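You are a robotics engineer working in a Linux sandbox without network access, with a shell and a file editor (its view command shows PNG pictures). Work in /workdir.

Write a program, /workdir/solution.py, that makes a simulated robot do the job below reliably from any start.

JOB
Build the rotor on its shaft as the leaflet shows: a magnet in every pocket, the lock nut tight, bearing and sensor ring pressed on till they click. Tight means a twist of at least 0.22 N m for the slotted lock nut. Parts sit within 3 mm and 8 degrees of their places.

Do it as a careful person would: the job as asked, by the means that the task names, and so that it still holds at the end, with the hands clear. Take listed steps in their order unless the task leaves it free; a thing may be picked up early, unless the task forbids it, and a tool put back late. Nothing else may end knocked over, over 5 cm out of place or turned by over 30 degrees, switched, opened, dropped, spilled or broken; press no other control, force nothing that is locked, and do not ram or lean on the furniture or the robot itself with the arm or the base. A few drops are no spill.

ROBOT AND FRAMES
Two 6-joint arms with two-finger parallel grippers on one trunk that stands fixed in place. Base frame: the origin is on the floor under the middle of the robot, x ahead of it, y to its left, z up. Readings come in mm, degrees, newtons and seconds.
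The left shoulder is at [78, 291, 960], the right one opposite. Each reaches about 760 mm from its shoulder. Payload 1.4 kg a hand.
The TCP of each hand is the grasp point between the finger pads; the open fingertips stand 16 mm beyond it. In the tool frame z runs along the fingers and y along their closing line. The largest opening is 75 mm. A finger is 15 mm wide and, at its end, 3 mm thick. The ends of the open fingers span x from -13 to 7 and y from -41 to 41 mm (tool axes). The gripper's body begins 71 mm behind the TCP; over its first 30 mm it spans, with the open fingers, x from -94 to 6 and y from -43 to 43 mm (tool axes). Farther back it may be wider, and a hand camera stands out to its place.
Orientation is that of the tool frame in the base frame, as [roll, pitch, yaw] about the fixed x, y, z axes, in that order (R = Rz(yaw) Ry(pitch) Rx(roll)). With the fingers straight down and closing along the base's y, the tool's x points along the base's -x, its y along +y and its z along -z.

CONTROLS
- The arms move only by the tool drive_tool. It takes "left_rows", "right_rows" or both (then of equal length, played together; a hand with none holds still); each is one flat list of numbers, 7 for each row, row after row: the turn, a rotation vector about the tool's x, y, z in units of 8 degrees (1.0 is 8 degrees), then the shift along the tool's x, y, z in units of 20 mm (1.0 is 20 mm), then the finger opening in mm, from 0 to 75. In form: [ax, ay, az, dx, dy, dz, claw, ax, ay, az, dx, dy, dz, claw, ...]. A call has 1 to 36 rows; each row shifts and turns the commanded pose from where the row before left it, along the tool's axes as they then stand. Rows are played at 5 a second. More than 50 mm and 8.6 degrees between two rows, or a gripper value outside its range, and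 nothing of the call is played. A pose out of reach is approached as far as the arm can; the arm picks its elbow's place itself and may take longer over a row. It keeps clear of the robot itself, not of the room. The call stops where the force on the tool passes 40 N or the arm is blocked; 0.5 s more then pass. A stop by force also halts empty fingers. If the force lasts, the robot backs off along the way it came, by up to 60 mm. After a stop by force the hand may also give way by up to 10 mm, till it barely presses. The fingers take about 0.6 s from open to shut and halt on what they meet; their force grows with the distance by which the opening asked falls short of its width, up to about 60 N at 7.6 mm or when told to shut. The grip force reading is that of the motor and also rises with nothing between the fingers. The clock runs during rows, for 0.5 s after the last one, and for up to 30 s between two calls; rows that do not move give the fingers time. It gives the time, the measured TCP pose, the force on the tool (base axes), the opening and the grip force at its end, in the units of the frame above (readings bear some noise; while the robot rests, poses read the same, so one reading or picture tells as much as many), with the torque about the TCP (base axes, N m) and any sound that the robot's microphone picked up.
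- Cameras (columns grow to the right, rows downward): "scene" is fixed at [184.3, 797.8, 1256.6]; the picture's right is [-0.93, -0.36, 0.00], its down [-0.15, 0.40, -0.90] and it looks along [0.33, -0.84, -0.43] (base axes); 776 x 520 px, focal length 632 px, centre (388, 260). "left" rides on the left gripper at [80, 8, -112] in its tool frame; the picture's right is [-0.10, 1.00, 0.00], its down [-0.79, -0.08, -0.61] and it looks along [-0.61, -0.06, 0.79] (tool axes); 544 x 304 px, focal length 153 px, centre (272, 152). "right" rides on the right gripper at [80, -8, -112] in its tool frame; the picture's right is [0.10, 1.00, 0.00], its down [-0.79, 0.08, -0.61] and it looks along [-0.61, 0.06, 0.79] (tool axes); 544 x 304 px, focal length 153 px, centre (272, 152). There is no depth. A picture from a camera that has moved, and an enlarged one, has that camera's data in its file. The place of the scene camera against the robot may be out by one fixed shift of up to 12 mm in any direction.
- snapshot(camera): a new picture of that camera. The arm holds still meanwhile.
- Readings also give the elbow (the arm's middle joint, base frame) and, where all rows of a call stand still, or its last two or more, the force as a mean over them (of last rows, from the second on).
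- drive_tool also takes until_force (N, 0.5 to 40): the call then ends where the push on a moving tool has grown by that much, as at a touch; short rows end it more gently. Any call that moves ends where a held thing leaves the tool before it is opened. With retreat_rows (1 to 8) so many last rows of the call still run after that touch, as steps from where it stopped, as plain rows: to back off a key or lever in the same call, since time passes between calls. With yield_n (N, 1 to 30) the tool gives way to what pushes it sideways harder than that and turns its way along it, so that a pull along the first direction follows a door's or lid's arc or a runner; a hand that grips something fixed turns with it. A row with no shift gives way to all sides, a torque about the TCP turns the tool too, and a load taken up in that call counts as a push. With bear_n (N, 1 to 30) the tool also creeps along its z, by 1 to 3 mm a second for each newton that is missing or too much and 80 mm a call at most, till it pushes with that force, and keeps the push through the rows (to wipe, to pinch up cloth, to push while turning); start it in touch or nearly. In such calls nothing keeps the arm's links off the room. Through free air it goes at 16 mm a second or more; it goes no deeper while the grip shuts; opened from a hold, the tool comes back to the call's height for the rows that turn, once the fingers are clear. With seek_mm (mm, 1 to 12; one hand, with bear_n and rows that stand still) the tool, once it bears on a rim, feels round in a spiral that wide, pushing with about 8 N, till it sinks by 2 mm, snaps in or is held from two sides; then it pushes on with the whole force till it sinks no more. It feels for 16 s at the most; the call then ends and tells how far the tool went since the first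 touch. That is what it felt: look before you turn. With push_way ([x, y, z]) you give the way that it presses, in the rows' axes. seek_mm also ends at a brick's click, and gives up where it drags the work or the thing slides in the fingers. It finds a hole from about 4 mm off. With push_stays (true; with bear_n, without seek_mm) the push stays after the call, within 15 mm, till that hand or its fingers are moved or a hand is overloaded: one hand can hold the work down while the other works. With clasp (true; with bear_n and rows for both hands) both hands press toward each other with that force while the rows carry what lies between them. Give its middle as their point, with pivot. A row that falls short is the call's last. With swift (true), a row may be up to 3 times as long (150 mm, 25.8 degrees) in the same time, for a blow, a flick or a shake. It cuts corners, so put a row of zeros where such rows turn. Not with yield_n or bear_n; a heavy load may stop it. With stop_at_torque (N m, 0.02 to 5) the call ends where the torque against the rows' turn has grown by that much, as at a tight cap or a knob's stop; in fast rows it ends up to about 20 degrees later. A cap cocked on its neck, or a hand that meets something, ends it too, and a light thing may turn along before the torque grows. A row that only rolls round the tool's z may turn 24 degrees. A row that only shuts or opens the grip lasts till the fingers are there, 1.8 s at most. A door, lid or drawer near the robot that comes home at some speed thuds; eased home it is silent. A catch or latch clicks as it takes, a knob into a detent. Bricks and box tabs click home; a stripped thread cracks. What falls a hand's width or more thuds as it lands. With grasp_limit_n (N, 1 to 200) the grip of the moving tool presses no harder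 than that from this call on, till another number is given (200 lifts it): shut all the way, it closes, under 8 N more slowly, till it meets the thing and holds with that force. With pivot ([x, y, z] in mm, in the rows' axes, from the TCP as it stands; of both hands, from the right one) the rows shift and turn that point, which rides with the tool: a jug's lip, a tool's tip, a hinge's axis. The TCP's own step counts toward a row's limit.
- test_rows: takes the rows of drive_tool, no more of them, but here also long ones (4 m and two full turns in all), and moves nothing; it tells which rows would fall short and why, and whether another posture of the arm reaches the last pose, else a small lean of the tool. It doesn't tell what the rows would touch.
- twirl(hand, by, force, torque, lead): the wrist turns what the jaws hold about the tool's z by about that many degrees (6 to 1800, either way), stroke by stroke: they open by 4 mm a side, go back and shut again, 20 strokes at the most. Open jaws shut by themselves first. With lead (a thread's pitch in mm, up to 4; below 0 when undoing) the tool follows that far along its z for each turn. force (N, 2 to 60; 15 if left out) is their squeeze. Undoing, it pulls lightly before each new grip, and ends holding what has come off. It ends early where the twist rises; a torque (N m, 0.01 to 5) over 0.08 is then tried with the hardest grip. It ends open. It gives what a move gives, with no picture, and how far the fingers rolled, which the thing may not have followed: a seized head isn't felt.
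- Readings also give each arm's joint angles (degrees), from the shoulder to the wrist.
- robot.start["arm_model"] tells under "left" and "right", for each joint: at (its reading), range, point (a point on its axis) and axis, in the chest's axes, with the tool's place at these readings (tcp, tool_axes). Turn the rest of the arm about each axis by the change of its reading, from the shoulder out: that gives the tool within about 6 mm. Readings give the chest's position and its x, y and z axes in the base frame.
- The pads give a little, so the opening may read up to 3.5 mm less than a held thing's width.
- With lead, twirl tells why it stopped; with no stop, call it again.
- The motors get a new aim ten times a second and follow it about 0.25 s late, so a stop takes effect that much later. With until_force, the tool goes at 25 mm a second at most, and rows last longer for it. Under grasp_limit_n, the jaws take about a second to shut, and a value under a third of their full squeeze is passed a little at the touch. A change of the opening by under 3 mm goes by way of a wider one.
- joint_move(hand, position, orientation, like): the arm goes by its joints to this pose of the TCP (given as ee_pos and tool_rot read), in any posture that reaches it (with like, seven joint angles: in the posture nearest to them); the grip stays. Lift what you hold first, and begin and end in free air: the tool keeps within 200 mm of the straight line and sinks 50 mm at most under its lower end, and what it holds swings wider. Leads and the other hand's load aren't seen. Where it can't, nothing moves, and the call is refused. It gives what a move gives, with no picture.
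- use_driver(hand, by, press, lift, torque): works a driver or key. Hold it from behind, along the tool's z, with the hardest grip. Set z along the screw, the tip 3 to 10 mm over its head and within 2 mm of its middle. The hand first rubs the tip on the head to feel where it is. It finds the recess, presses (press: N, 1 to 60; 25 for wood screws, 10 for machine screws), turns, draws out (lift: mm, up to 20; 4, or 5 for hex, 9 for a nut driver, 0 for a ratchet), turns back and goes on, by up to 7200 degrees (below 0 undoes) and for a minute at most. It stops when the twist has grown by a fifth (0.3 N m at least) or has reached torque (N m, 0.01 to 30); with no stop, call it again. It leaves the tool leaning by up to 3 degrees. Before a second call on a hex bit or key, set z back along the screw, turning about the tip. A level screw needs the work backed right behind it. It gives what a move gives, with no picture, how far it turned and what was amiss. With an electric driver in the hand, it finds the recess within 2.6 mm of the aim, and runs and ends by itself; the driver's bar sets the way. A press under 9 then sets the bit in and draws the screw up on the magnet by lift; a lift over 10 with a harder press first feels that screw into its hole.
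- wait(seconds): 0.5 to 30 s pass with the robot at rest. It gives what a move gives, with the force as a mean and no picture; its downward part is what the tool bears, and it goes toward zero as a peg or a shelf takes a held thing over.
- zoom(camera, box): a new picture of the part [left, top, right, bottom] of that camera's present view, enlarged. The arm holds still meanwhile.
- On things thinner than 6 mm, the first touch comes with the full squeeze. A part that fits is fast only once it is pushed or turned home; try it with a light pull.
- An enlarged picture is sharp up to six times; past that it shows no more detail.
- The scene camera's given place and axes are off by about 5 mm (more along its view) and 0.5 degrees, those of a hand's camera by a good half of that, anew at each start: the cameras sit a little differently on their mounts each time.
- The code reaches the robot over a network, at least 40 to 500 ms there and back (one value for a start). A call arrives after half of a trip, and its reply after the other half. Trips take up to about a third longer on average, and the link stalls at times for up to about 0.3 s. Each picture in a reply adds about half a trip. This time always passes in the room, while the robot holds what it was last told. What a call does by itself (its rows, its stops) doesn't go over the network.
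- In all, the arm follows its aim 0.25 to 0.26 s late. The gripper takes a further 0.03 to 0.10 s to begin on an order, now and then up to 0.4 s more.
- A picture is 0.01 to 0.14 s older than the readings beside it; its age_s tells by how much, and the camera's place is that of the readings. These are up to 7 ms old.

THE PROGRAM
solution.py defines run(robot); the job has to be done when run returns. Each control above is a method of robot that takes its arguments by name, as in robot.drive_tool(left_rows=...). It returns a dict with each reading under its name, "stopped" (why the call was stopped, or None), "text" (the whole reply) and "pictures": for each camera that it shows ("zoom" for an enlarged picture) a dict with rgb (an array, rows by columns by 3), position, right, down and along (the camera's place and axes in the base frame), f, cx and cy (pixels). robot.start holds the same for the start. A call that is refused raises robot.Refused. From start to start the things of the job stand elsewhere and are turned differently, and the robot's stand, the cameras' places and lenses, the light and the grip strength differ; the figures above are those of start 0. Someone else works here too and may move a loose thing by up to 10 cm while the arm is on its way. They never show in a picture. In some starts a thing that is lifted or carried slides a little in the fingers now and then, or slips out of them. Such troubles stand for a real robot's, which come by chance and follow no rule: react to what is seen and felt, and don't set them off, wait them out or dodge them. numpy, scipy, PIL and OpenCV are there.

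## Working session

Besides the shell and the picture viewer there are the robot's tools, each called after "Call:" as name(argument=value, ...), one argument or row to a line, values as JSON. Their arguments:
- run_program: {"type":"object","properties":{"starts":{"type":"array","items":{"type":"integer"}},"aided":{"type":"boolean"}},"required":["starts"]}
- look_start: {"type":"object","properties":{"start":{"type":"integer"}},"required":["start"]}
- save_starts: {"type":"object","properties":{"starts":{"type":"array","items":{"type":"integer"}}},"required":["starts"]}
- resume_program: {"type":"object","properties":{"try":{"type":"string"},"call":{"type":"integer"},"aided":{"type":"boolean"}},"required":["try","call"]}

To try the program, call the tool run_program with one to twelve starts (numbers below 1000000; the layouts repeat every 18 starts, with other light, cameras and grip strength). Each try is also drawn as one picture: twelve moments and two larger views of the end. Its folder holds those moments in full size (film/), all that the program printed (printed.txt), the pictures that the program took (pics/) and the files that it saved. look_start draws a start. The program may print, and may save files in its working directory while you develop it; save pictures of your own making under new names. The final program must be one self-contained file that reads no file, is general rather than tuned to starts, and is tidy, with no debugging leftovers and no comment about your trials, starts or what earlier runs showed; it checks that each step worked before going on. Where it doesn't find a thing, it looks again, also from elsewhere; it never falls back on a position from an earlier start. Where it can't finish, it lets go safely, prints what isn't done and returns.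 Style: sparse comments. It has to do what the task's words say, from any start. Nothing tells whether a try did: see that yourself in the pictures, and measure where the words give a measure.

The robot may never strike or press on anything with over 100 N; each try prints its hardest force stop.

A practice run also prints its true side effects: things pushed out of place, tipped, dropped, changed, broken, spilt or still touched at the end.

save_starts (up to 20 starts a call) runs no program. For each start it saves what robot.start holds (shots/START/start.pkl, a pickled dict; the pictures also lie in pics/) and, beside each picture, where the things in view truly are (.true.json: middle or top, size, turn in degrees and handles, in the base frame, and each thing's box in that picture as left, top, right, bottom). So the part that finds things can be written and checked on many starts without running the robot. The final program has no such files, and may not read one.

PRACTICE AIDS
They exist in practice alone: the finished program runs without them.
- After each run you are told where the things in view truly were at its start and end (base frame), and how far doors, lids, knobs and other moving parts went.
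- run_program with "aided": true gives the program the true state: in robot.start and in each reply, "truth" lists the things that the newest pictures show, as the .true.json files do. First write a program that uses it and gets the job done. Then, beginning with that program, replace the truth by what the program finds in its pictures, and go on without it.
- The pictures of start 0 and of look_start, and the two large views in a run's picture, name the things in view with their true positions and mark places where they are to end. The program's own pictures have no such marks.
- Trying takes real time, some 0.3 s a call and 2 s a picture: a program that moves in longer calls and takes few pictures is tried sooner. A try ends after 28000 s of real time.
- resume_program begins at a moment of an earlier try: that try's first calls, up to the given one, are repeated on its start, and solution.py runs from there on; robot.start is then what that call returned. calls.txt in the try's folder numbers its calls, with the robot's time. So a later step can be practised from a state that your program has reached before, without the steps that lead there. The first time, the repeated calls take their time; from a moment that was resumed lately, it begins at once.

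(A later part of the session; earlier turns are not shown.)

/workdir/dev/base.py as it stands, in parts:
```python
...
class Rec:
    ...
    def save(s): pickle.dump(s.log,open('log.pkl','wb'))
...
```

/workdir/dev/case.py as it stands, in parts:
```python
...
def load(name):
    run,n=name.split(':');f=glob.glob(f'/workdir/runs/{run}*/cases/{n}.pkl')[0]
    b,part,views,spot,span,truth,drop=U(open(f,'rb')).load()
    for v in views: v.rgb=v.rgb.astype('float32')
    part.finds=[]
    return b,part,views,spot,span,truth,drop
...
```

Call:
run_program(
  starts=[261,265,266,267,268,269,270,271,272,273,274],
)

```text
start 261: the program ran to its end; ended at 1611 s after 728 calls; force stops 0; side effects: none; picture: runs/065_start261/film.png
truly, at the start (base frame, mm): balance disc middle [552.0, 304.0, 744.0], turned 51.0 degrees; lamination stack middle [365.0, -14.0, 753.0], turned 68.0 degrees; magnet blank middle [391.0, 214.0, 756.0], turned 8.0 degrees; magnet blank middle [398.0, 167.0, 756.0], turned 8.0 degrees; magnet blank middle [405.0, 119.0, 756.0], turned 8.0 degrees; magnet blank middle [439.0, 221.0, 756.0], turned 8.0 degrees; magnet blank middle [446.0, 173.0, 756.0], turned 8.0 degrees; magnet blank middle [452.0, 126.0, 756.0], turned 8.0 degrees; lamination stack middle [579.0, 54.0, 753.0], turned -74.0 degrees; magnet blank middle [400.0, -131.0, 756.0], turned 3.0 degrees; magnet blank middle [402.0, -179.0, 756.0], turned 3.0 degrees; magnet blank middle [405.0, -227.0, 756.0], turned 3.0 degrees; magnet blank middle [448.0, -129.0, 756.0], turned 3.0 degrees; magnet blank middle [450.0, -177.0, 756.0], turned 3.0 degrees; magnet blank middle [453.0, -225.0, 756.0], turned 3.0 degrees; balance disc middle [534.0, -140.0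, 744.0], turned 71.0 degrees
truly, at the end (base frame, mm): balance disc middle [480.0, 50.0, 795.0], turned -91.0 degrees; lamination stack middle [480.0, 50.0, 838.0], turned -91.0 degrees; magnet blank middle [491.0, 32.0, 813.0], turned -61.0 degrees; magnet blank middle [469.0, 69.0, 839.0], turned -61.0 degrees; magnet blank middle [502.0, 50.0, 813.0], turned -1.0 degrees; magnet blank middle [470.0, 69.0, 813.0], turned -60.0 degrees; magnet blank middle [501.0, 50.0, 839.0], turned -1.0 degrees; magnet blank middle [469.0, 31.0, 839.0], turned 59.0 degrees; lamination stack middle [480.0, 50.0, 812.0], turned -91.0 degrees; magnet blank middle [490.0, 31.0, 839.0], turned -61.0 degrees; magnet blank middle [469.0, 32.0, 813.0], turned 60.0 degrees; magnet blank middle [459.0, 50.0, 813.0], turned -1.0 degrees; balance disc middle [480.0, 50.0, 855.0], turned -90.0 degrees; slotted lock nut middle [480.0, 50.0, 864.0], turned 83.0 degrees; rotor bearing middle [480.0, 50.0, 877.0], turned 3.0 degrees; sensor ring middle [480.0, 50.0, 889.0], turned -28.0 degrees
The lock nut is tight at 0.64 N m.
The bearing has clicked home.
The ring has clicked home.
The rotor is built.

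start 265: the program ran to its end; ended at 1493 s after 720 calls; force stops 0; side effects: none; picture: runs/065_start265/film.png
truly, at the start (base frame, mm): balance disc middle [357.0, 338.0, 744.0], turned 77.0 degrees; lamination stack middle [664.0, 131.0, 753.0], turned 20.0 degrees; magnet blank middle [490.0, 253.0, 756.0], turned 29.0 degrees; magnet blank middle [513.0, 211.0, 756.0], turned 29.0 degrees; magnet blank middle [536.0, 169.0, 756.0], turned 29.0 degrees; magnet blank middle [532.0, 276.0, 756.0], turned 29.0 degrees; magnet blank middle [555.0, 234.0, 756.0], turned 29.0 degrees; magnet blank middle [578.0, 192.0, 756.0], turned 29.0 degrees; lamination stack middle [394.0, -30.0, 753.0], turned -39.0 degrees; magnet blank middle [454.0, -177.0, 756.0], turned 5.0 degrees; magnet blank middle [458.0, -225.0, 756.0], turned 5.0 degrees; magnet blank middle [462.0, -273.0, 756.0], turned 5.0 degrees; magnet blank middle [501.0, -173.0, 756.0], turned 5.0 degrees; magnet blank middle [506.0, -221.0, 756.0], turned 5.0 degrees; magnet blank middle [510.0, -268.0, 756.0], turned 5.0 degrees; balance disc middle [533.0, -396.0, 744.0], turned -6.0 degrees
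truly, at the end (base frame, mm): balance disc middle [530.0, 0.0, 795.0], turned -93.0 degrees; lamination stack middle [530.0, 0.0, 838.0], turned -90.0 degrees; magnet blank middle [520.0, 19.0, 839.0], turned -60.0 degrees; magnet blank middle [541.0, 18.0, 839.0], turned 60.0 degrees; magnet blank middle [519.0, -19.0, 839.0], turned 60.0 degrees; magnet blank middle [552.0, 0.0, 839.0], turned 0.0 degrees; magnet blank middle [521.0, 19.0, 813.0], turned -64.0 degrees; magnet blank middle [540.0, -19.0, 813.0], turned -64.0 degrees; lamination stack middle [530.0, 0.0, 812.0], turned -94.0 degrees; balance disc middle [530.0, 0.0, 855.0], turned -88.0 degrees; slotted lock nut middle [530.0, 0.0, 864.0], turned 91.0 degrees; rotor bearing middle [530.0, 0.0, 877.0], turned -33.0 degrees; sensor ring middle [530.0, 0.0, 889.0], turned -68.0 degrees; rotor shaft middle [530.0, 0.0, 824.0], turned -90.0 degrees; magnet holder middle [478.0, -224.0, 746.0], turned -86.0 degrees
Trying again: a disc is not where it was
The lock nut is tight at 0.84 N m.
The bearing has clicked home.
The ring has clicked home.
The rotor is built.

start 266: the program ran to its end; ended at 1676 s after 748 calls; force stops 0; side effects: none; picture: runs/065_start266/film.png
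truly, at the start (base frame, mm): balance disc middle [403.0, 111.0, 744.0], turned 147.0 degrees; lamination stack middle [458.0, 556.0, 753.0], turned 75.0 degrees; magnet blank middle [479.0, 401.0, 756.0], turned -21.0 degrees; magnet blank middle [462.0, 357.0, 756.0], turned -21.0 degrees; magnet blank middle [445.0, 312.0, 756.0], turned -21.0 degrees; magnet blank middle [524.0, 384.0, 756.0], turned -21.0 degrees; magnet blank middle [507.0, 340.0, 756.0], turned -21.0 degrees; magnet blank middle [490.0, 295.0, 756.0], turned -21.0 degrees; lamination stack middle [335.0, 275.0, 753.0], turned 90.0 degrees; magnet blank middle [401.0, -59.0, 756.0], turned 35.0 degrees; magnet blank middle [429.0, -98.0, 756.0], turned 35.0 degrees; magnet blank middle [456.0, -138.0, 756.0], turned 35.0 degrees; magnet blank middle [441.0, -32.0, 756.0], turned 35.0 degrees; magnet blank middle [468.0, -71.0, 756.0], turned 35.0 degrees; magnet blank middle [495.0, -110.0, 756.0], turned 35.0 degrees; balance disc middle [590.0, 1.0, 744.0], turned 123.0 degrees
truly, at the end (base frame, mm): balance disc middle [530.0, 150.0, 795.0], turned -90.0 degrees; lamination stack middle [530.0, 150.0, 812.0], turned -91.0 degrees; magnet blank middle [552.0, 150.0, 813.0], turned -1.0 degrees; magnet blank middle [540.0, 131.0, 813.0], turned -61.0 degrees; magnet blank middle [551.0, 151.0, 839.0], turned 1.0 degrees; magnet blank middle [509.0, 150.0, 839.0], turned 1.0 degrees; magnet blank middle [509.0, 150.0, 813.0], turned -1.0 degrees; magnet blank middle [520.0, 169.0, 813.0], turned -61.0 degrees; lamination stack middle [530.0, 150.0, 838.0], turned -89.0 degrees; balance disc middle [530.0, 150.0, 855.0], turned -89.0 degrees; slotted lock nut middle [530.0, 150.0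, 864.0], turned -150.0 degrees; rotor bearing middle [530.0, 150.0, 877.0], turned -61.0 degrees; sensor ring middle [530.0, 150.0, 889.0], turned -140.0 degrees; rotor shaft middle [530.0, 150.0, 824.0], turned -90.0 degrees; magnet holder middle [483.0, 346.0, 746.0], turned -111.0 degrees; magnet holder middle [448.0, -82.0, 746.0], turned -56.0 degrees
The lock nut is tight at 0.67 N m.
Trying again: a bearing is not where it was
The bearing has clicked home.
The ring has clicked home.
The rotor is built.

start 267: the program ran to its end; ended at 1388 s after 642 calls; force stops 0; side effects: none; picture: runs/065_start267/film.png
truly, at the start (base frame, mm): balance disc middle [524.0, 172.0, 744.0], turned -15.0 degrees; lamination stack middle [366.0, 22.0, 753.0], turned 175.0 degrees; magnet blank middle [374.0, 302.0, 756.0], turned -15.0 degrees; magnet blank middle [362.0, 256.0, 756.0], turned -15.0 degrees; magnet blank middle [350.0, 209.0, 756.0], turned -15.0 degrees; magnet blank middle [420.0, 290.0, 756.0], turned -15.0 degrees; magnet blank middle [408.0, 244.0, 756.0], turned -15.0 degrees; magnet blank middle [396.0, 197.0, 756.0], turned -15.0 degrees; lamination stack middle [331.0, -61.0, 753.0], turned -15.0 degrees; magnet blank middle [355.0, -135.0, 756.0], turned 1.0 degrees; magnet blank middle [356.0, -183.0, 756.0], turned 1.0 degrees; magnet blank middle [357.0, -231.0, 756.0], turned 1.0 degrees; magnet blank middle [403.0, -134.0, 756.0], turned 1.0 degrees; magnet blank middle [404.0, -182.0, 756.0], turned 1.0 degrees; magnet blank middle [405.0, -230.0, 756.0], turned 1.0 degrees; balance disc middle [489.0, -92.0, 744.0], turned -41.0 degrees
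truly, at the end (base frame, mm): balance disc middle [480.0, 0.0, 795.0], turned -91.0 degrees; lamination stack middle [480.0, 0.0, 838.0], turned -91.0 degrees; magnet blank middle [490.0, -19.0, 813.0], turned -61.0 degrees; magnet blank middle [501.0, -1.0, 813.0], turned -1.0 degrees; magnet blank middle [490.0, -18.0, 839.0], turned -61.0 degrees; magnet blank middle [501.0, 0.0, 839.0], turned -1.0 degrees; magnet blank middle [469.0, 19.0, 813.0], turned -61.0 degrees; magnet blank middle [469.0, 19.0, 839.0], turned -61.0 degrees; lamination stack middle [480.0, 0.0, 812.0], turned -91.0 degrees; balance disc middle [480.0, 0.0, 855.0], turned -90.0 degrees; slotted lock nut middle [480.0, 0.0, 864.0], turned 57.0 degrees; rotor bearing middle [480.0, 0.0, 877.0], turned 15.0 degrees; sensor ring middle [480.0, 0.0, 889.0], turned 89.0 degrees; magnet holder middle [380.0, -183.0, 746.0], turned -90.0 degrees; rotor shaft middle [480.0, 0.0, 824.0], turned -91.0 degrees; magnet holder middle [386.0, 249.0, 746.0], turned -104.0 degrees
The lock nut is tight at 0.78 N m.
The bearing has clicked home.
The ring has clicked home.
The rotor is built.

start 268: the program ran to its end; ended at 1566 s after 792 calls; force stops 0; side effects: none; picture: runs/065_start268/film.png
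truly, at the start (base frame, mm): balance disc middle [358.0, 327.0, 744.0], turned 38.0 degrees; lamination stack middle [366.0, 23.0, 753.0], turned 127.0 degrees; magnet blank middle [519.0, 271.0, 756.0], turned 29.0 degrees; magnet blank middle [542.0, 229.0, 756.0], turned 29.0 degrees; magnet blank middle [565.0, 187.0, 756.0], turned 29.0 degrees; magnet blank middle [561.0, 294.0, 756.0], turned 29.0 degrees; magnet blank middle [584.0, 252.0, 756.0], turned 29.0 degrees; magnet blank middle [607.0, 210.0, 756.0], turned 29.0 degrees; lamination stack middle [672.0, -422.0, 753.0], turned -87.0 degrees; magnet blank middle [433.0, -119.0, 756.0], turned -7.0 degrees; magnet blank middle [428.0, -167.0, 756.0], turned -7.0 degrees; magnet blank middle [422.0, -215.0, 756.0], turned -7.0 degrees; magnet blank middle [481.0, -125.0, 756.0], turned -7.0 degrees; magnet blank middle [475.0, -173.0, 756.0], turned -7.0 degrees; balance disc middle [613.0, 19.0, 744.0], turned -117.0 degrees; slotted lock nut middle [558.0, -205.0, 745.0], turned -89.0 degrees
truly, at the end (base frame, mm): balance disc middle [530.0, 0.0, 855.0], turned -88.0 degrees; lamination stack middle [530.0, 0.0, 838.0], turned -91.0 degrees; magnet blank middle [519.0, 19.0, 839.0], turned -61.0 degrees; magnet blank middle [541.0, 18.0, 839.0], turned 59.0 degrees; magnet blank middle [509.0, 1.0, 813.0], turned -2.0 degrees; magnet blank middle [521.0, 19.0, 813.0], turned -62.0 degrees; lamination stack middle [530.0, 0.0, 812.0], turned -92.0 degrees; balance disc middle [530.0, 0.0, 795.0], turned -91.0 degrees; slotted lock nut middle [530.0, 0.0, 864.0], turned -77.0 degrees; rotor bearing middle [530.0, 0.0, 877.0], turned 124.0 degrees; sensor ring middle [530.0, 0.0, 889.0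], turned -115.0 degrees; magnet holder middle [448.0, -171.0, 746.0], turned -97.0 degrees; rotor shaft middle [530.0, 0.0, 824.0], turned -91.0 degrees
Trying again: the right hand is far off its aim
The lock nut is tight at 0.78 N m.
The bearing has clicked home.
The ring has clicked home.
The rotor is built.

start 269: the program ran to its end; ended at 1562 s after 726 calls; force stops 0; side effects: none; picture: runs/065_start269/film.png
truly, at the start (base frame, mm): balance disc middle [655.0, 238.0, 744.0], turned 129.0 degrees; lamination stack middle [640.0, -2.0, 753.0], turned 64.0 degrees; magnet blank middle [494.0, 250.0, 756.0], turned 11.0 degrees; magnet blank middle [504.0, 202.0, 756.0], turned 11.0 degrees; magnet blank middle [513.0, 155.0, 756.0], turned 11.0 degrees; magnet blank middle [542.0, 259.0, 756.0], turned 11.0 degrees; magnet blank middle [551.0, 212.0, 756.0], turned 11.0 degrees; magnet blank middle [560.0, 164.0, 756.0], turned 11.0 degrees; lamination stack middle [405.0, -73.0, 753.0], turned 12.0 degrees; magnet blank middle [471.0, -209.0, 756.0], turned 23.0 degrees; magnet blank middle [489.0, -253.0, 756.0], turned 23.0 degrees; magnet blank middle [508.0, -297.0, 756.0], turned 23.0 degrees; magnet blank middle [515.0, -190.0, 756.0], turned 23.0 degrees; magnet blank middle [534.0, -234.0, 756.0], turned 23.0 degrees; magnet blank middle [552.0, -278.0, 756.0], turned 23.0 degrees; balance disc middle [665.0, -131.0, 744.0], turned -101.0 degrees
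truly, at the end (base frame, mm): balance disc middle [530.0, -50.0, 855.0], turned -85.0 degrees; lamination stack middle [530.0, -50.0, 838.0], turned -90.0 degrees; magnet blank middle [509.0, -50.0, 813.0], turned -1.0 degrees; magnet blank middle [519.0, -68.0, 839.0], turned 60.0 degrees; magnet blank middle [540.0, -31.0, 839.0], turned 60.0 degrees; magnet blank middle [519.0, -31.0, 839.0], turned -58.0 degrees; magnet blank middle [520.0, -32.0, 813.0], turned -60.0 degrees; magnet blank middle [541.0, -32.0, 813.0], turned 59.0 degrees; lamination stack middle [530.0, -50.0, 812.0], turned -90.0 degrees; balance disc middle [530.0, -50.0, 795.0], turned -89.0 degrees; slotted lock nut middle [530.0, -50.0, 864.0], turned -131.0 degrees; rotor bearing middle [530.0, -50.0, 877.0], turned -166.0 degrees; sensor ring middle [530.0, -50.0, 889.0], turned -101.0 degrees; rotor shaft middle [530.0, -50.0, 824.0], turned -90.0 degrees; magnet holder middle [512.0, -243.0, 746.0], turned -67.0 degrees
The lock nut is tight at 0.67 N m.
The bearing has clicked home.
The ring has clicked home.
The rotor is built.

start 270: the program ran to its end; ended at 1692 s after 772 calls; force stops 0; side effects: none; picture: runs/065_start270/film.png
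truly, at the start (base frame, mm): balance disc middle [587.0, 90.0, 744.0], turned -92.0 degrees; lamination stack middle [512.0, 292.0, 753.0], turned 83.0 degrees; magnet blank middle [313.0, 284.0, 756.0], turned -18.0 degrees; magnet blank middle [299.0, 238.0, 756.0], turned -18.0 degrees; magnet blank middle [284.0, 192.0, 756.0], turned -18.0 degrees; magnet blank middle [359.0, 269.0, 756.0], turned -18.0 degrees; magnet blank middle [344.0, 224.0, 756.0], turned -18.0 degrees; magnet blank middle [330.0, 178.0, 756.0], turned -18.0 degrees; lamination stack middle [427.0, -228.0, 753.0], turned -92.0 degrees; magnet blank middle [412.0, -28.0, 756.0], turned 7.0 degrees; magnet blank middle [418.0, -75.0, 756.0], turned 7.0 degrees; magnet blank middle [424.0, -123.0, 756.0], turned 7.0 degrees; magnet blank middle [460.0, -22.0, 756.0], turned 7.0 degrees; magnet blank middle [465.0, -69.0, 756.0], turned 7.0 degrees; magnet blank middle [471.0, -117.0, 756.0], turned 7.0 degrees; balance disc middle [301.0, -160.0, 744.0], turned 87.0 degrees
truly, at the end (base frame, mm): balance disc middle [480.0, 100.0, 795.0], turned -91.0 degrees; lamination stack middle [480.0, 100.0, 838.0], turned -89.0 degrees; magnet blank middle [469.0, 119.0, 839.0], turned -58.0 degrees; magnet blank middle [491.0, 82.0, 839.0], turned -60.0 degrees; magnet blank middle [501.0, 101.0, 839.0], turned 1.0 degrees; lamination stack middle [480.0, 100.0, 812.0], turned -92.0 degrees; balance disc middle [480.0, 100.0, 855.0], turned -90.0 degrees; slotted lock nut middle [480.0, 100.0, 864.0], turned 106.0 degrees; rotor bearing middle [480.0, 100.0, 877.0], turned -140.0 degrees; sensor ring middle [480.0, 100.0, 889.0], turned 143.0 degrees; magnet holder middle [442.0, -72.0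, 746.0], turned -83.0 degrees; rotor shaft middle [480.0, 100.0, 824.0], turned -91.0 degrees; magnet holder middle [322.0, 231.0, 746.0], turned -107.0 degrees
Trying again: a stack is not where it was
The lock nut is tight at 0.58 N m.
The bearing has clicked home.
The ring has clicked home.
The rotor is built.

start 271: the program ran to its end; ended at 1464 s after 704 calls; force stops 0; side effects: none; picture: runs/065_start271/film.png
truly, at the start (base frame, mm): balance disc middle [519.0, 290.0, 744.0], turned 81.0 degrees; lamination stack middle [505.0, 190.0, 753.0], turned 72.0 degrees; magnet blank middle [303.0, 133.0, 756.0], turned 19.0 degrees; magnet blank middle [318.0, 87.0, 756.0], turned 19.0 degrees; magnet blank middle [334.0, 42.0, 756.0], turned 19.0 degrees; magnet blank middle [348.0, 148.0, 756.0], turned 19.0 degrees; magnet blank middle [364.0, 103.0, 756.0], turned 19.0 degrees; magnet blank middle [380.0, 58.0, 756.0], turned 19.0 degrees; lamination stack middle [491.0, -112.0, 753.0], turned -104.0 degrees; magnet blank middle [447.0, -202.0, 756.0], turned 3.0 degrees; magnet blank middle [449.0, -250.0, 756.0], turned 3.0 degrees; magnet blank middle [451.0, -298.0, 756.0], turned 3.0 degrees; magnet blank middle [494.0, -200.0, 756.0], turned 3.0 degrees; magnet blank middle [497.0, -248.0, 756.0], turned 3.0 degrees; magnet blank middle [499.0, -296.0, 756.0], turned 3.0 degrees; balance disc middle [328.0, -216.0, 744.0], turned 120.0 degrees
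truly, at the end (base frame, mm): balance disc middle [480.0, 0.0, 855.0], turned -92.0 degrees; lamination stack middle [480.0, 0.0, 838.0], turned -90.0 degrees; lamination stack middle [480.0, 0.0, 812.0], turned -90.0 degrees; balance disc middle [480.0, 0.0, 795.0], turned -90.0 degrees; slotted lock nut middle [480.0, 0.0, 864.0], turned 34.0 degrees; rotor bearing middle [480.0, 0.0, 877.0], turned 30.0 degrees; sensor ring middle [480.0, 0.0, 889.0], turned -13.0 degrees; rotor shaft middle [480.0, 0.0, 824.0], turned -91.0 degrees; magnet holder middle [472.0, -251.0, 746.0], turned -87.0 degrees; magnet holder middle [339.0, 95.0, 746.0], turned -71.0 degrees
The lock nut is tight at 0.61 N m.
The bearing has clicked home.
The ring has clicked home.
The rotor is built.

start 272: the program ran to its end; ended at 1388 s after 746 calls; force stops 0; side effects: none; picture: runs/065_start272/film.png
truly, at the start (base frame, mm): balance disc middle [505.0, 477.0, 744.0], turned -70.0 degrees; lamination stack middle [545.0, 281.0, 753.0], turned -167.0 degrees; magnet blank middle [395.0, 253.0, 756.0], turned -8.0 degrees; magnet blank middle [456.0, 342.0, 756.0], turned -8.0 degrees; magnet blank middle [449.0, 294.0, 756.0], turned -8.0 degrees; magnet blank middle [443.0, 247.0, 756.0], turned -8.0 degrees; lamination stack middle [392.0, 134.0, 753.0], turned 71.0 degrees; magnet blank middle [420.0, -72.0, 756.0], turned 5.0 degrees; magnet blank middle [424.0, -119.0, 756.0], turned 5.0 degrees; magnet blank middle [428.0, -167.0, 756.0], turned 5.0 degrees; magnet blank middle [468.0, -67.0, 756.0], turned 5.0 degrees; magnet blank middle [472.0, -115.0, 756.0], turned 5.0 degrees; magnet blank middle [476.0, -163.0, 756.0], turned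 5.0 degrees; balance disc middle [580.0, -76.0, 744.0], turned -178.0 degrees; slotted lock nut middle [748.0, -154.0, 745.0], turned 20.0 degrees; rotor bearing middle [325.0, 252.0, 745.0], turned -152.0 degrees
truly, at the end (base frame, mm): balance disc middle [530.0, 100.0, 795.0], turned -91.0 degrees; lamination stack middle [530.0, 100.0, 812.0], turned -91.0 degrees; magnet blank middle [552.0, 100.0, 839.0], turned -2.0 degrees; magnet blank middle [551.0, 100.0, 813.0], turned -1.0 degrees; magnet blank middle [541.0, 81.0, 813.0], turned -61.0 degrees; magnet blank middle [541.0, 81.0, 839.0], turned -62.0 degrees; magnet blank middle [508.0, 100.0, 813.0], turned -1.0 degrees; magnet blank middle [520.0, 118.0, 813.0], turned -61.0 degrees; lamination stack middle [530.0, 100.0, 838.0], turned -92.0 degrees; balance disc middle [530.0, 100.0, 855.0], turned -91.0 degrees; slotted lock nut middle [530.0, 100.0, 864.0], turned 57.0 degrees; rotor bearing middle [530.0, 100.0, 877.0], turned -142.0 degrees; sensor ring middle [530.0, 100.0, 889.0], turned 83.0 degrees; magnet holder middle [425.0, 298.0, 746.0], turned -98.0 degrees; rotor shaft middle [530.0, 100.0, 824.0], turned -91.0 degrees; magnet holder middle [451.0, -115.0, 746.0], turned -84.0 degrees
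The lock nut is tight at 0.73 N m.
The bearing has clicked home.
The ring has clicked home.
The rotor is built.

start 273: the program ran to its end; ended at 1348 s after 680 calls; force stops 0; side effects: none; picture: runs/065_start273/film.png
truly, at the start (base frame, mm): balance disc middle [495.0, 206.0, 744.0], turned -170.0 degrees; lamination stack middle [411.0, 492.0, 753.0], turned 11.0 degrees; magnet blank middle [293.0, 264.0, 756.0], turned 37.0 degrees; magnet blank middle [322.0, 226.0, 756.0], turned 37.0 degrees; magnet blank middle [350.0, 187.0, 756.0], turned 37.0 degrees; magnet blank middle [332.0, 293.0, 756.0], turned 37.0 degrees; magnet blank middle [360.0, 254.0, 756.0], turned 37.0 degrees; magnet blank middle [389.0, 216.0, 756.0], turned 37.0 degrees; lamination stack middle [469.0, -241.0, 753.0], turned -106.0 degrees; magnet blank middle [404.0, -57.0, 756.0], turned -16.0 degrees; magnet blank middle [391.0, -103.0, 756.0], turned -16.0 degrees; magnet blank middle [378.0, -149.0, 756.0], turned -16.0 degrees; magnet blank middle [450.0, -70.0, 756.0], turned -16.0 degrees; magnet blank middle [437.0, -116.0, 756.0], turned -16.0 degrees; magnet blank middle [424.0, -162.0, 756.0], turned -16.0 degrees; balance disc middle [360.0, 43.0, 744.0], turned 133.0 degrees
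truly, at the end (base frame, mm): balance disc middle [480.0, 100.0, 795.0], turned -90.0 degrees; lamination stack middle [480.0, 100.0, 812.0], turned -89.0 degrees; magnet blank middle [490.0, 119.0, 813.0], turned 61.0 degrees; magnet blank middle [469.0, 82.0, 839.0], turned 60.0 degrees; magnet blank middle [491.0, 81.0, 839.0], turned -61.0 degrees; magnet blank middle [469.0, 119.0, 839.0], turned 119.0 degrees; magnet blank middle [469.0, 81.0, 813.0], turned 61.0 degrees; lamination stack middle [480.0, 100.0, 838.0], turned -91.0 degrees; balance disc middle [480.0, 100.0, 855.0], turned -91.0 degrees; slotted lock nut middle [480.0, 100.0, 864.0], turned -142.0 degrees; rotor bearing middle [480.0, 100.0, 877.0], turned 33.0 degrees; sensor ring middle [480.0, 100.0, 889.0], turned -3.0 degrees; magnet holder middle [413.0, -110.0, 746.0], turned -105.0 degrees; rotor shaft middle [480.0, 100.0, 824.0], turned -91.0 degrees; magnet holder middle [342.0, 241.0, 746.0], turned -54.0 degrees
The lock nut is tight at 0.75 N m.
The bearing has clicked home.
The ring has clicked home.
The rotor is built.

start 274: the program ran to its end; ended at 1476 s after 750 calls; force stops 0; side effects: none; picture: runs/065_start274/film.png
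truly, at the start (base frame, mm): balance disc middle [412.0, 336.0, 744.0], turned 146.0 degrees; lamination stack middle [439.0, 84.0, 753.0], turned 82.0 degrees; magnet blank middle [520.0, 287.0, 756.0], turned 36.0 degrees; magnet blank middle [548.0, 248.0, 756.0], turned 36.0 degrees; magnet blank middle [576.0, 209.0, 756.0], turned 36.0 degrees; magnet blank middle [559.0, 315.0, 756.0], turned 36.0 degrees; magnet blank middle [587.0, 276.0, 756.0], turned 36.0 degrees; magnet blank middle [615.0, 237.0, 756.0], turned 36.0 degrees; lamination stack middle [585.0, 122.0, 753.0], turned 75.0 degrees; magnet blank middle [371.0, -67.0, 756.0], turned -9.0 degrees; magnet blank middle [364.0, -114.0, 756.0], turned -9.0 degrees; magnet blank middle [357.0, -162.0, 756.0], turned -9.0 degrees; magnet blank middle [419.0, -74.0, 756.0], turned -9.0 degrees; magnet blank middle [412.0, -122.0, 756.0], turned -9.0 degrees; magnet blank middle [404.0, -169.0, 756.0], turned -9.0 degrees; balance disc middle [524.0, -189.0, 744.0], turned -140.0 degrees
truly, at the end (base frame, mm): balance disc middle [530.0, 50.0, 855.0], turned -90.0 degrees; lamination stack middle [530.0, 50.0, 812.0], turned -90.0 degrees; lamination stack middle [530.0, 50.0, 838.0], turned -90.0 degrees; magnet blank middle [509.0, 50.0, 839.0], turned 0.0 degrees; magnet blank middle [541.0, 69.0, 839.0], turned 60.0 degrees; magnet blank middle [541.0, 32.0, 839.0], turned -60.0 degrees; magnet blank middle [552.0, 50.0, 839.0], turned 0.0 degrees; balance disc middle [530.0, 50.0, 795.0], turned -93.0 degrees; slotted lock nut middle [530.0, 50.0, 864.0], turned -155.0 degrees; rotor bearing middle [530.0, 50.0, 877.0], turned 21.0 degrees; sensor ring middle [530.0, 50.0, 889.0],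 turned 19.0 degrees; rotor shaft middle [530.0, 50.0, 824.0], turned -90.0 degrees; magnet holder middle [564.0, 264.0, 746.0], turned -54.0 degrees; magnet holder middle [388.0, -117.0, 746.0], turned -99.0 degrees
The lock nut is tight at 0.74 N m.
The bearing has clicked home.
The ring has clicked home.
The rotor is built.
```

```bash
cd /workdir; cmp solution.py v/tidy_065.py && echo same; cat dev/layers3.py
```

```text
same
import json,glob,sys,numpy as np,cv2
from PIL import Image, ImageDraw
AX={247:(530,0),248:(530,150),249:(480,0),250:(530,0),251:(530,-50),252:(480,100),253:(480,0),254:(530,100),255:(480,100),256:(530,50),257:(580,-100),258:(530,0)}
n=lambda f:int(f.split('/')[-1].split('_')[0])
def groups(s):
    ax=np.array(AX[s],float); G=[[]]
    for f in sorted(glob.glob(f'runs/063_start{s}/pics/*_zoom.json'),key=n):
        j=json.load(open(f)); w,h=Image.open(f[:-5]+'.png').size
        d=np.array(j['along'])+np.array(j['right'])*(w/2-j['cx'])/j['f']+np.array(j['down'])*(h/2-j['cy'])/j['f']
        p=np.array(j['position']); t=((ax-p[:2])@d[:2])/(d[:2]@d[:2]); q=p+t*d
        if n(f)>110 and np.linalg.norm(q[:2]-ax)<22 and 740<q[2]<1000 and 0<t<400: G[-1].append(f[:-5]+'.png')
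        elif G[-1]: G.append([])
    return [g for g in G if len(g)>=3]
if __name__=='__main__':
    W=190; M=Image.new('RGB',(W*8,110*12))
    for i,s in enumerate(AX):
        G=groups(s); print(s,len(G),end='; ')
        for k,g in enumerate([G[j] for j in (5,6,7,8,12,13,14,15)]):
            im=Image.open(g[-1]).convert('RGB'); im.thumbnail((W,W)); ImageDraw.Draw(im).text((3,3),f"{s} {n(g[-1])}",fill=(255,255,0)); M.paste(im,(W*k,110*i))
    M.save('v/layers063.png')
```

```bash
cd /workdir; cat > dev/layers5.py <<'E'
import json,glob,sys,numpy as np
from PIL import Image, ImageDraw
AX={('065',261):(480,50),('065',265):(530,0),('065',266):(530,150),('065',267):(480,0),('065',268):(530,0),('065',269):(530,-50),('065',270):(480,100),('065',271):(480,0),('065',272):(530,100),('065',273):(480,100),('065',274):(530,50)}
n=lambda f:int(f.split('/')[-1].split('_')[0])
def groups(key):
    ax=np.array(AX[key],float); G=[[]]
    for f in sorted(glob.glob(f'runs/{key[0]}_start{key[1]}/pics/*_zoom.json'),key=n):
        j=json.load(open(f)); w,h=Image.open(f[:-5]+'.png').size
        d=np.array(j['along'])+np.array(j['right'])*(w/2-j['cx'])/j['f']+np.array(j['down'])*(h/2-j['cy'])/j['f']
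        p=np.array(j['position']); t=((ax-p[:2])@d[:2])/(d[:2]@d[:2]); q=p+t*d
        if n(f)>110 and np.linalg.norm(q[:2]-ax)<22 and 740<q[2]<1000 and 0<t<400: G[-1].append(f[:-5]+'.png')
        elif G[-1]: G.append([])
    return [g for g in G if len(g)>=3]
W=240;H=140
keys=list(AX)
for part,ks in enumerate((keys[:6],keys[6:])):
    M=Image.new('RGB',(W*8,H*len(ks)))
    for i,s in enumerate(ks):
        G=groups(s); print(s[1],len(G),end='; ')
        for k,g in enumerate([G[j] for j in (5,6,7,8,12,13,14,15) if j<len(G)]):
            im=Image.open(g[-1]).convert('RGB'); im.thumbnail((W,W)); ImageDraw.Draw(im).text((3,3),f"{s[1]} {n(g[-1])}",fill=(255,255,0)); M.paste(im,(W*k,H*i))
    M.save(f'v/layers065_{part}.png')
E
python3 dev/layers5.py
```

```text
261 19; 265 18; 266 18; 267 18; 268 20; 269 18; 270 19; 271 19; 272 19; 273 18; 274 19; 
```

View /workdir/v/layers065_0.png

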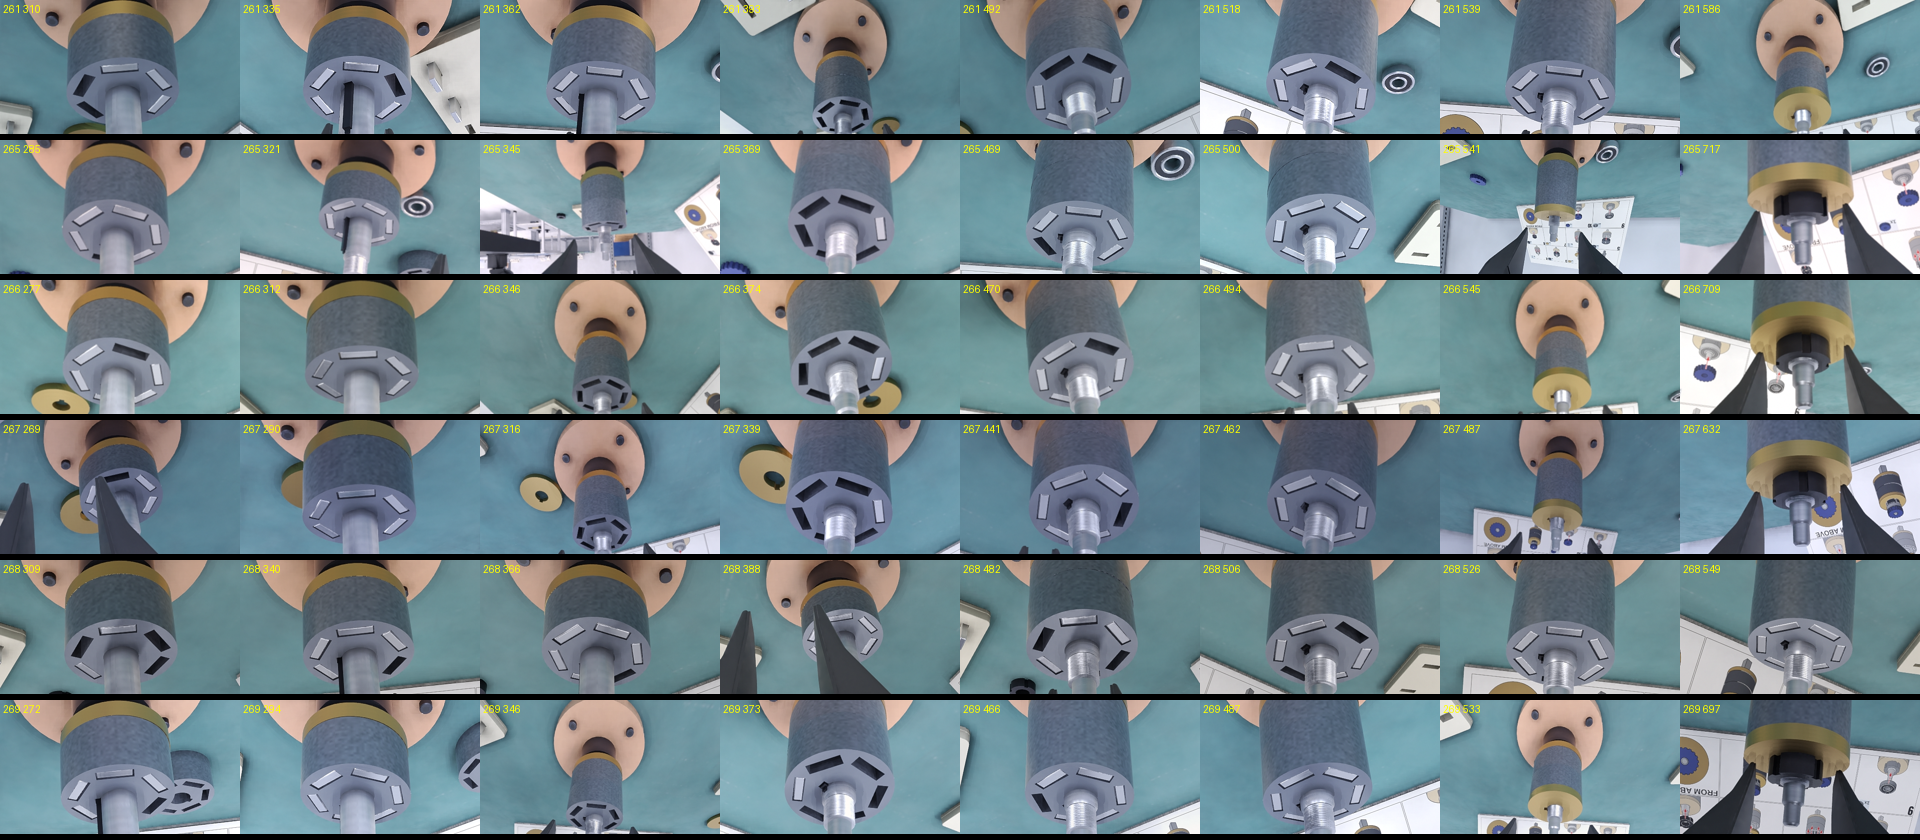

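View /workdir/v/layers065_1.png

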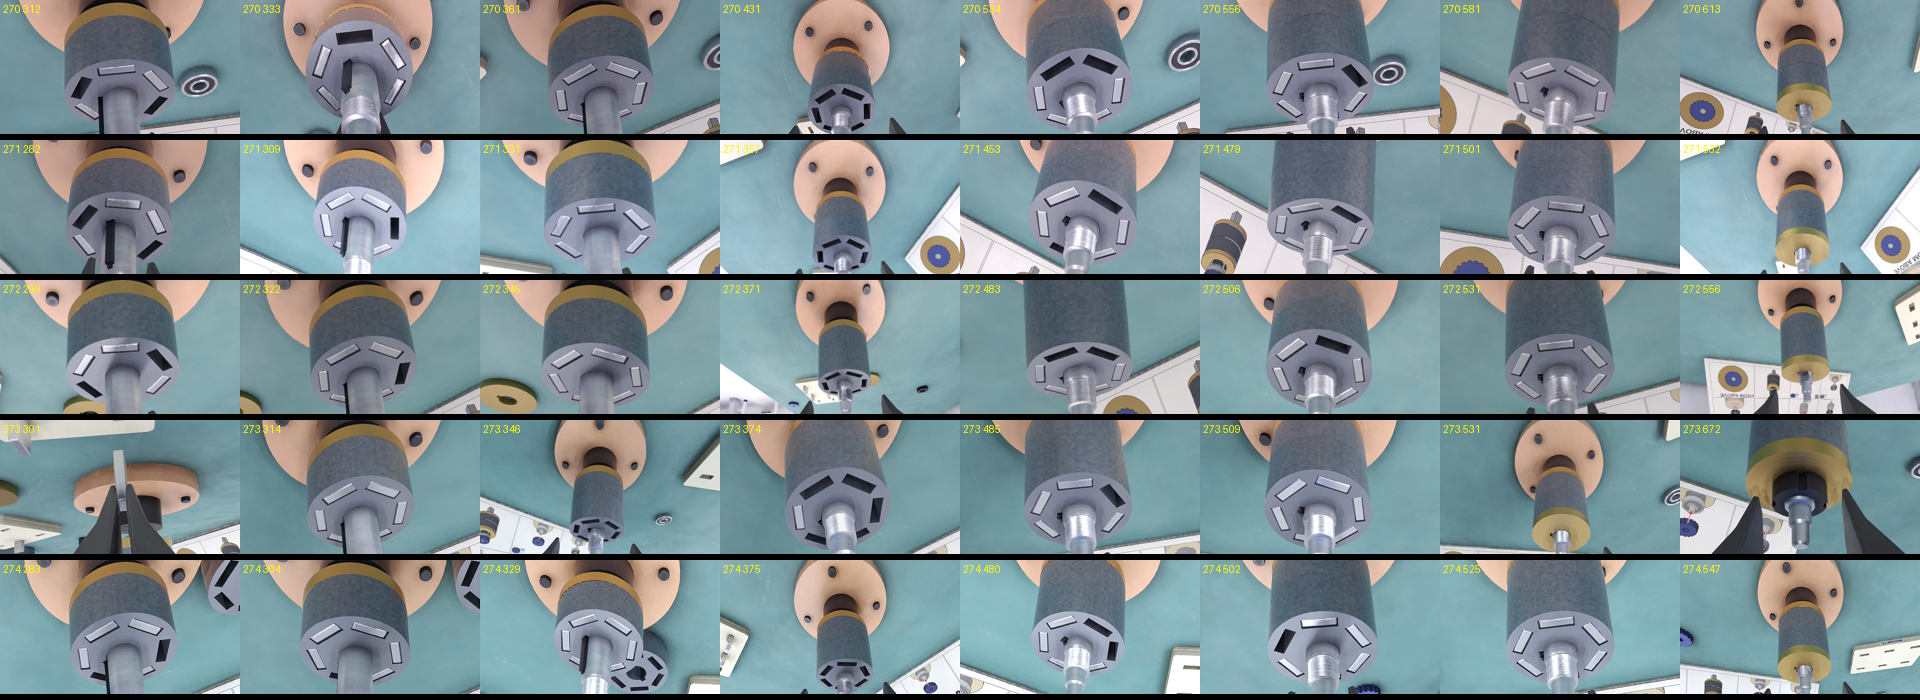

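```bash
cd /workdir; ls runs/065_start271/film; python3 - <<'E'
from PIL import Image, ImageDraw
import glob
S=[261]+list(range(265,275))
im=Image.open('runs/065_start271/film.png');print(im.size)
W,H=480,322
M=Image.new('RGB',(W*4,H*3))
for i,s in enumerate(S):
    fs=sorted(glob.glob(f'runs/065_start{s}/film/*'))
    f=[x for x in fs if 'end' in x] or fs
    im=Image.open(f[-1]).convert('RGB'); im.thumbnail((W,H)); ImageDraw.Draw(im).text((3,3),str(s),fill=(255,255,0)); M.paste(im,(W*(i%4),H*(i//4)))
M.save('v/ends065.png')
E
grep -nE "open\(|pickle|truth|import |note\(" solution.py | head -20; grep -nE "#|\"\"\"" solution.py | grep -iE "start [0-9]|trial|\brun [0-9]|earlier run|debug" | head
```

```text
00_0s.png
01_32s.png
02_86s.png
03_123s.png
04_237s.png
05_338s.png
06_514s.png
07_718s.png
08_886s.png
09_1037s.png
10_1282s.png
11_1464s.png
(1280, 1000)
5:import collections
6:import contextlib
7:import itertools
8:import math
10:import cv2
11:import numpy as np
12:from numpy.linalg import inv, norm
13:from scipy.optimize import least_squares, linear_sum_assignment
14:from scipy.spatial import ConvexHull, cKDTree
15:from scipy.spatial.transform import Rotation
```

View /workdir/v/ends065.png

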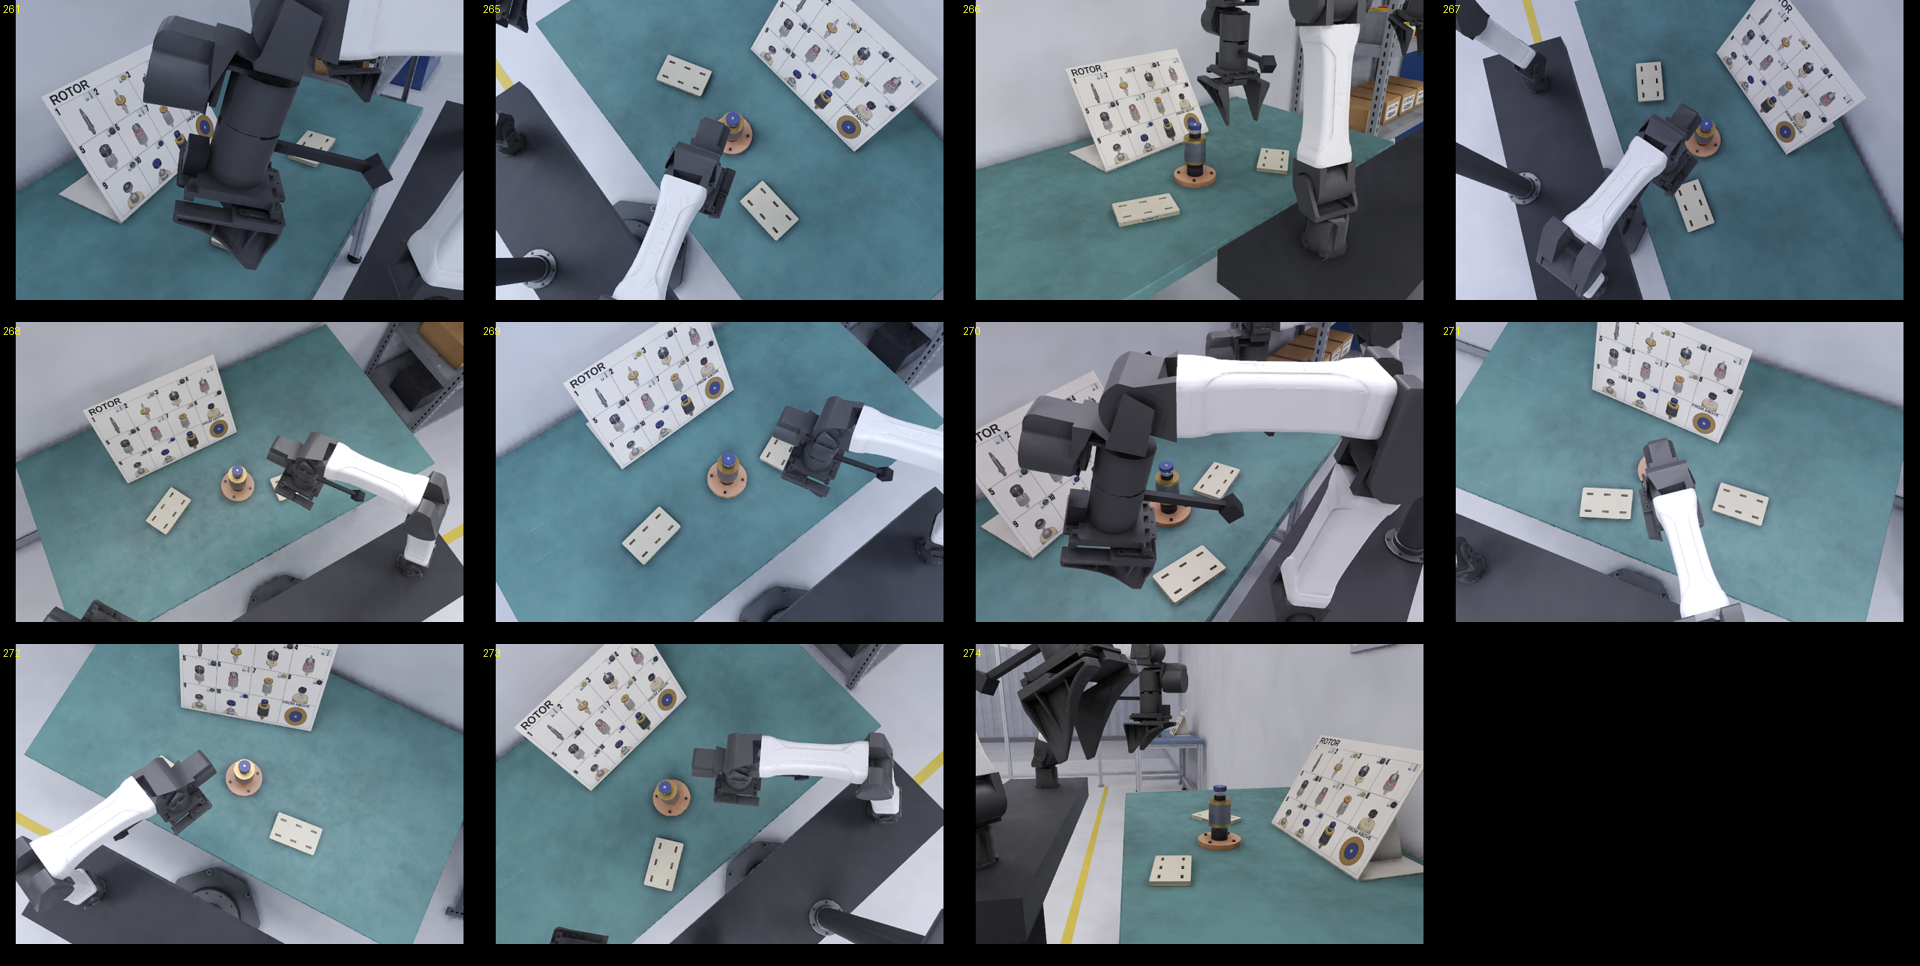

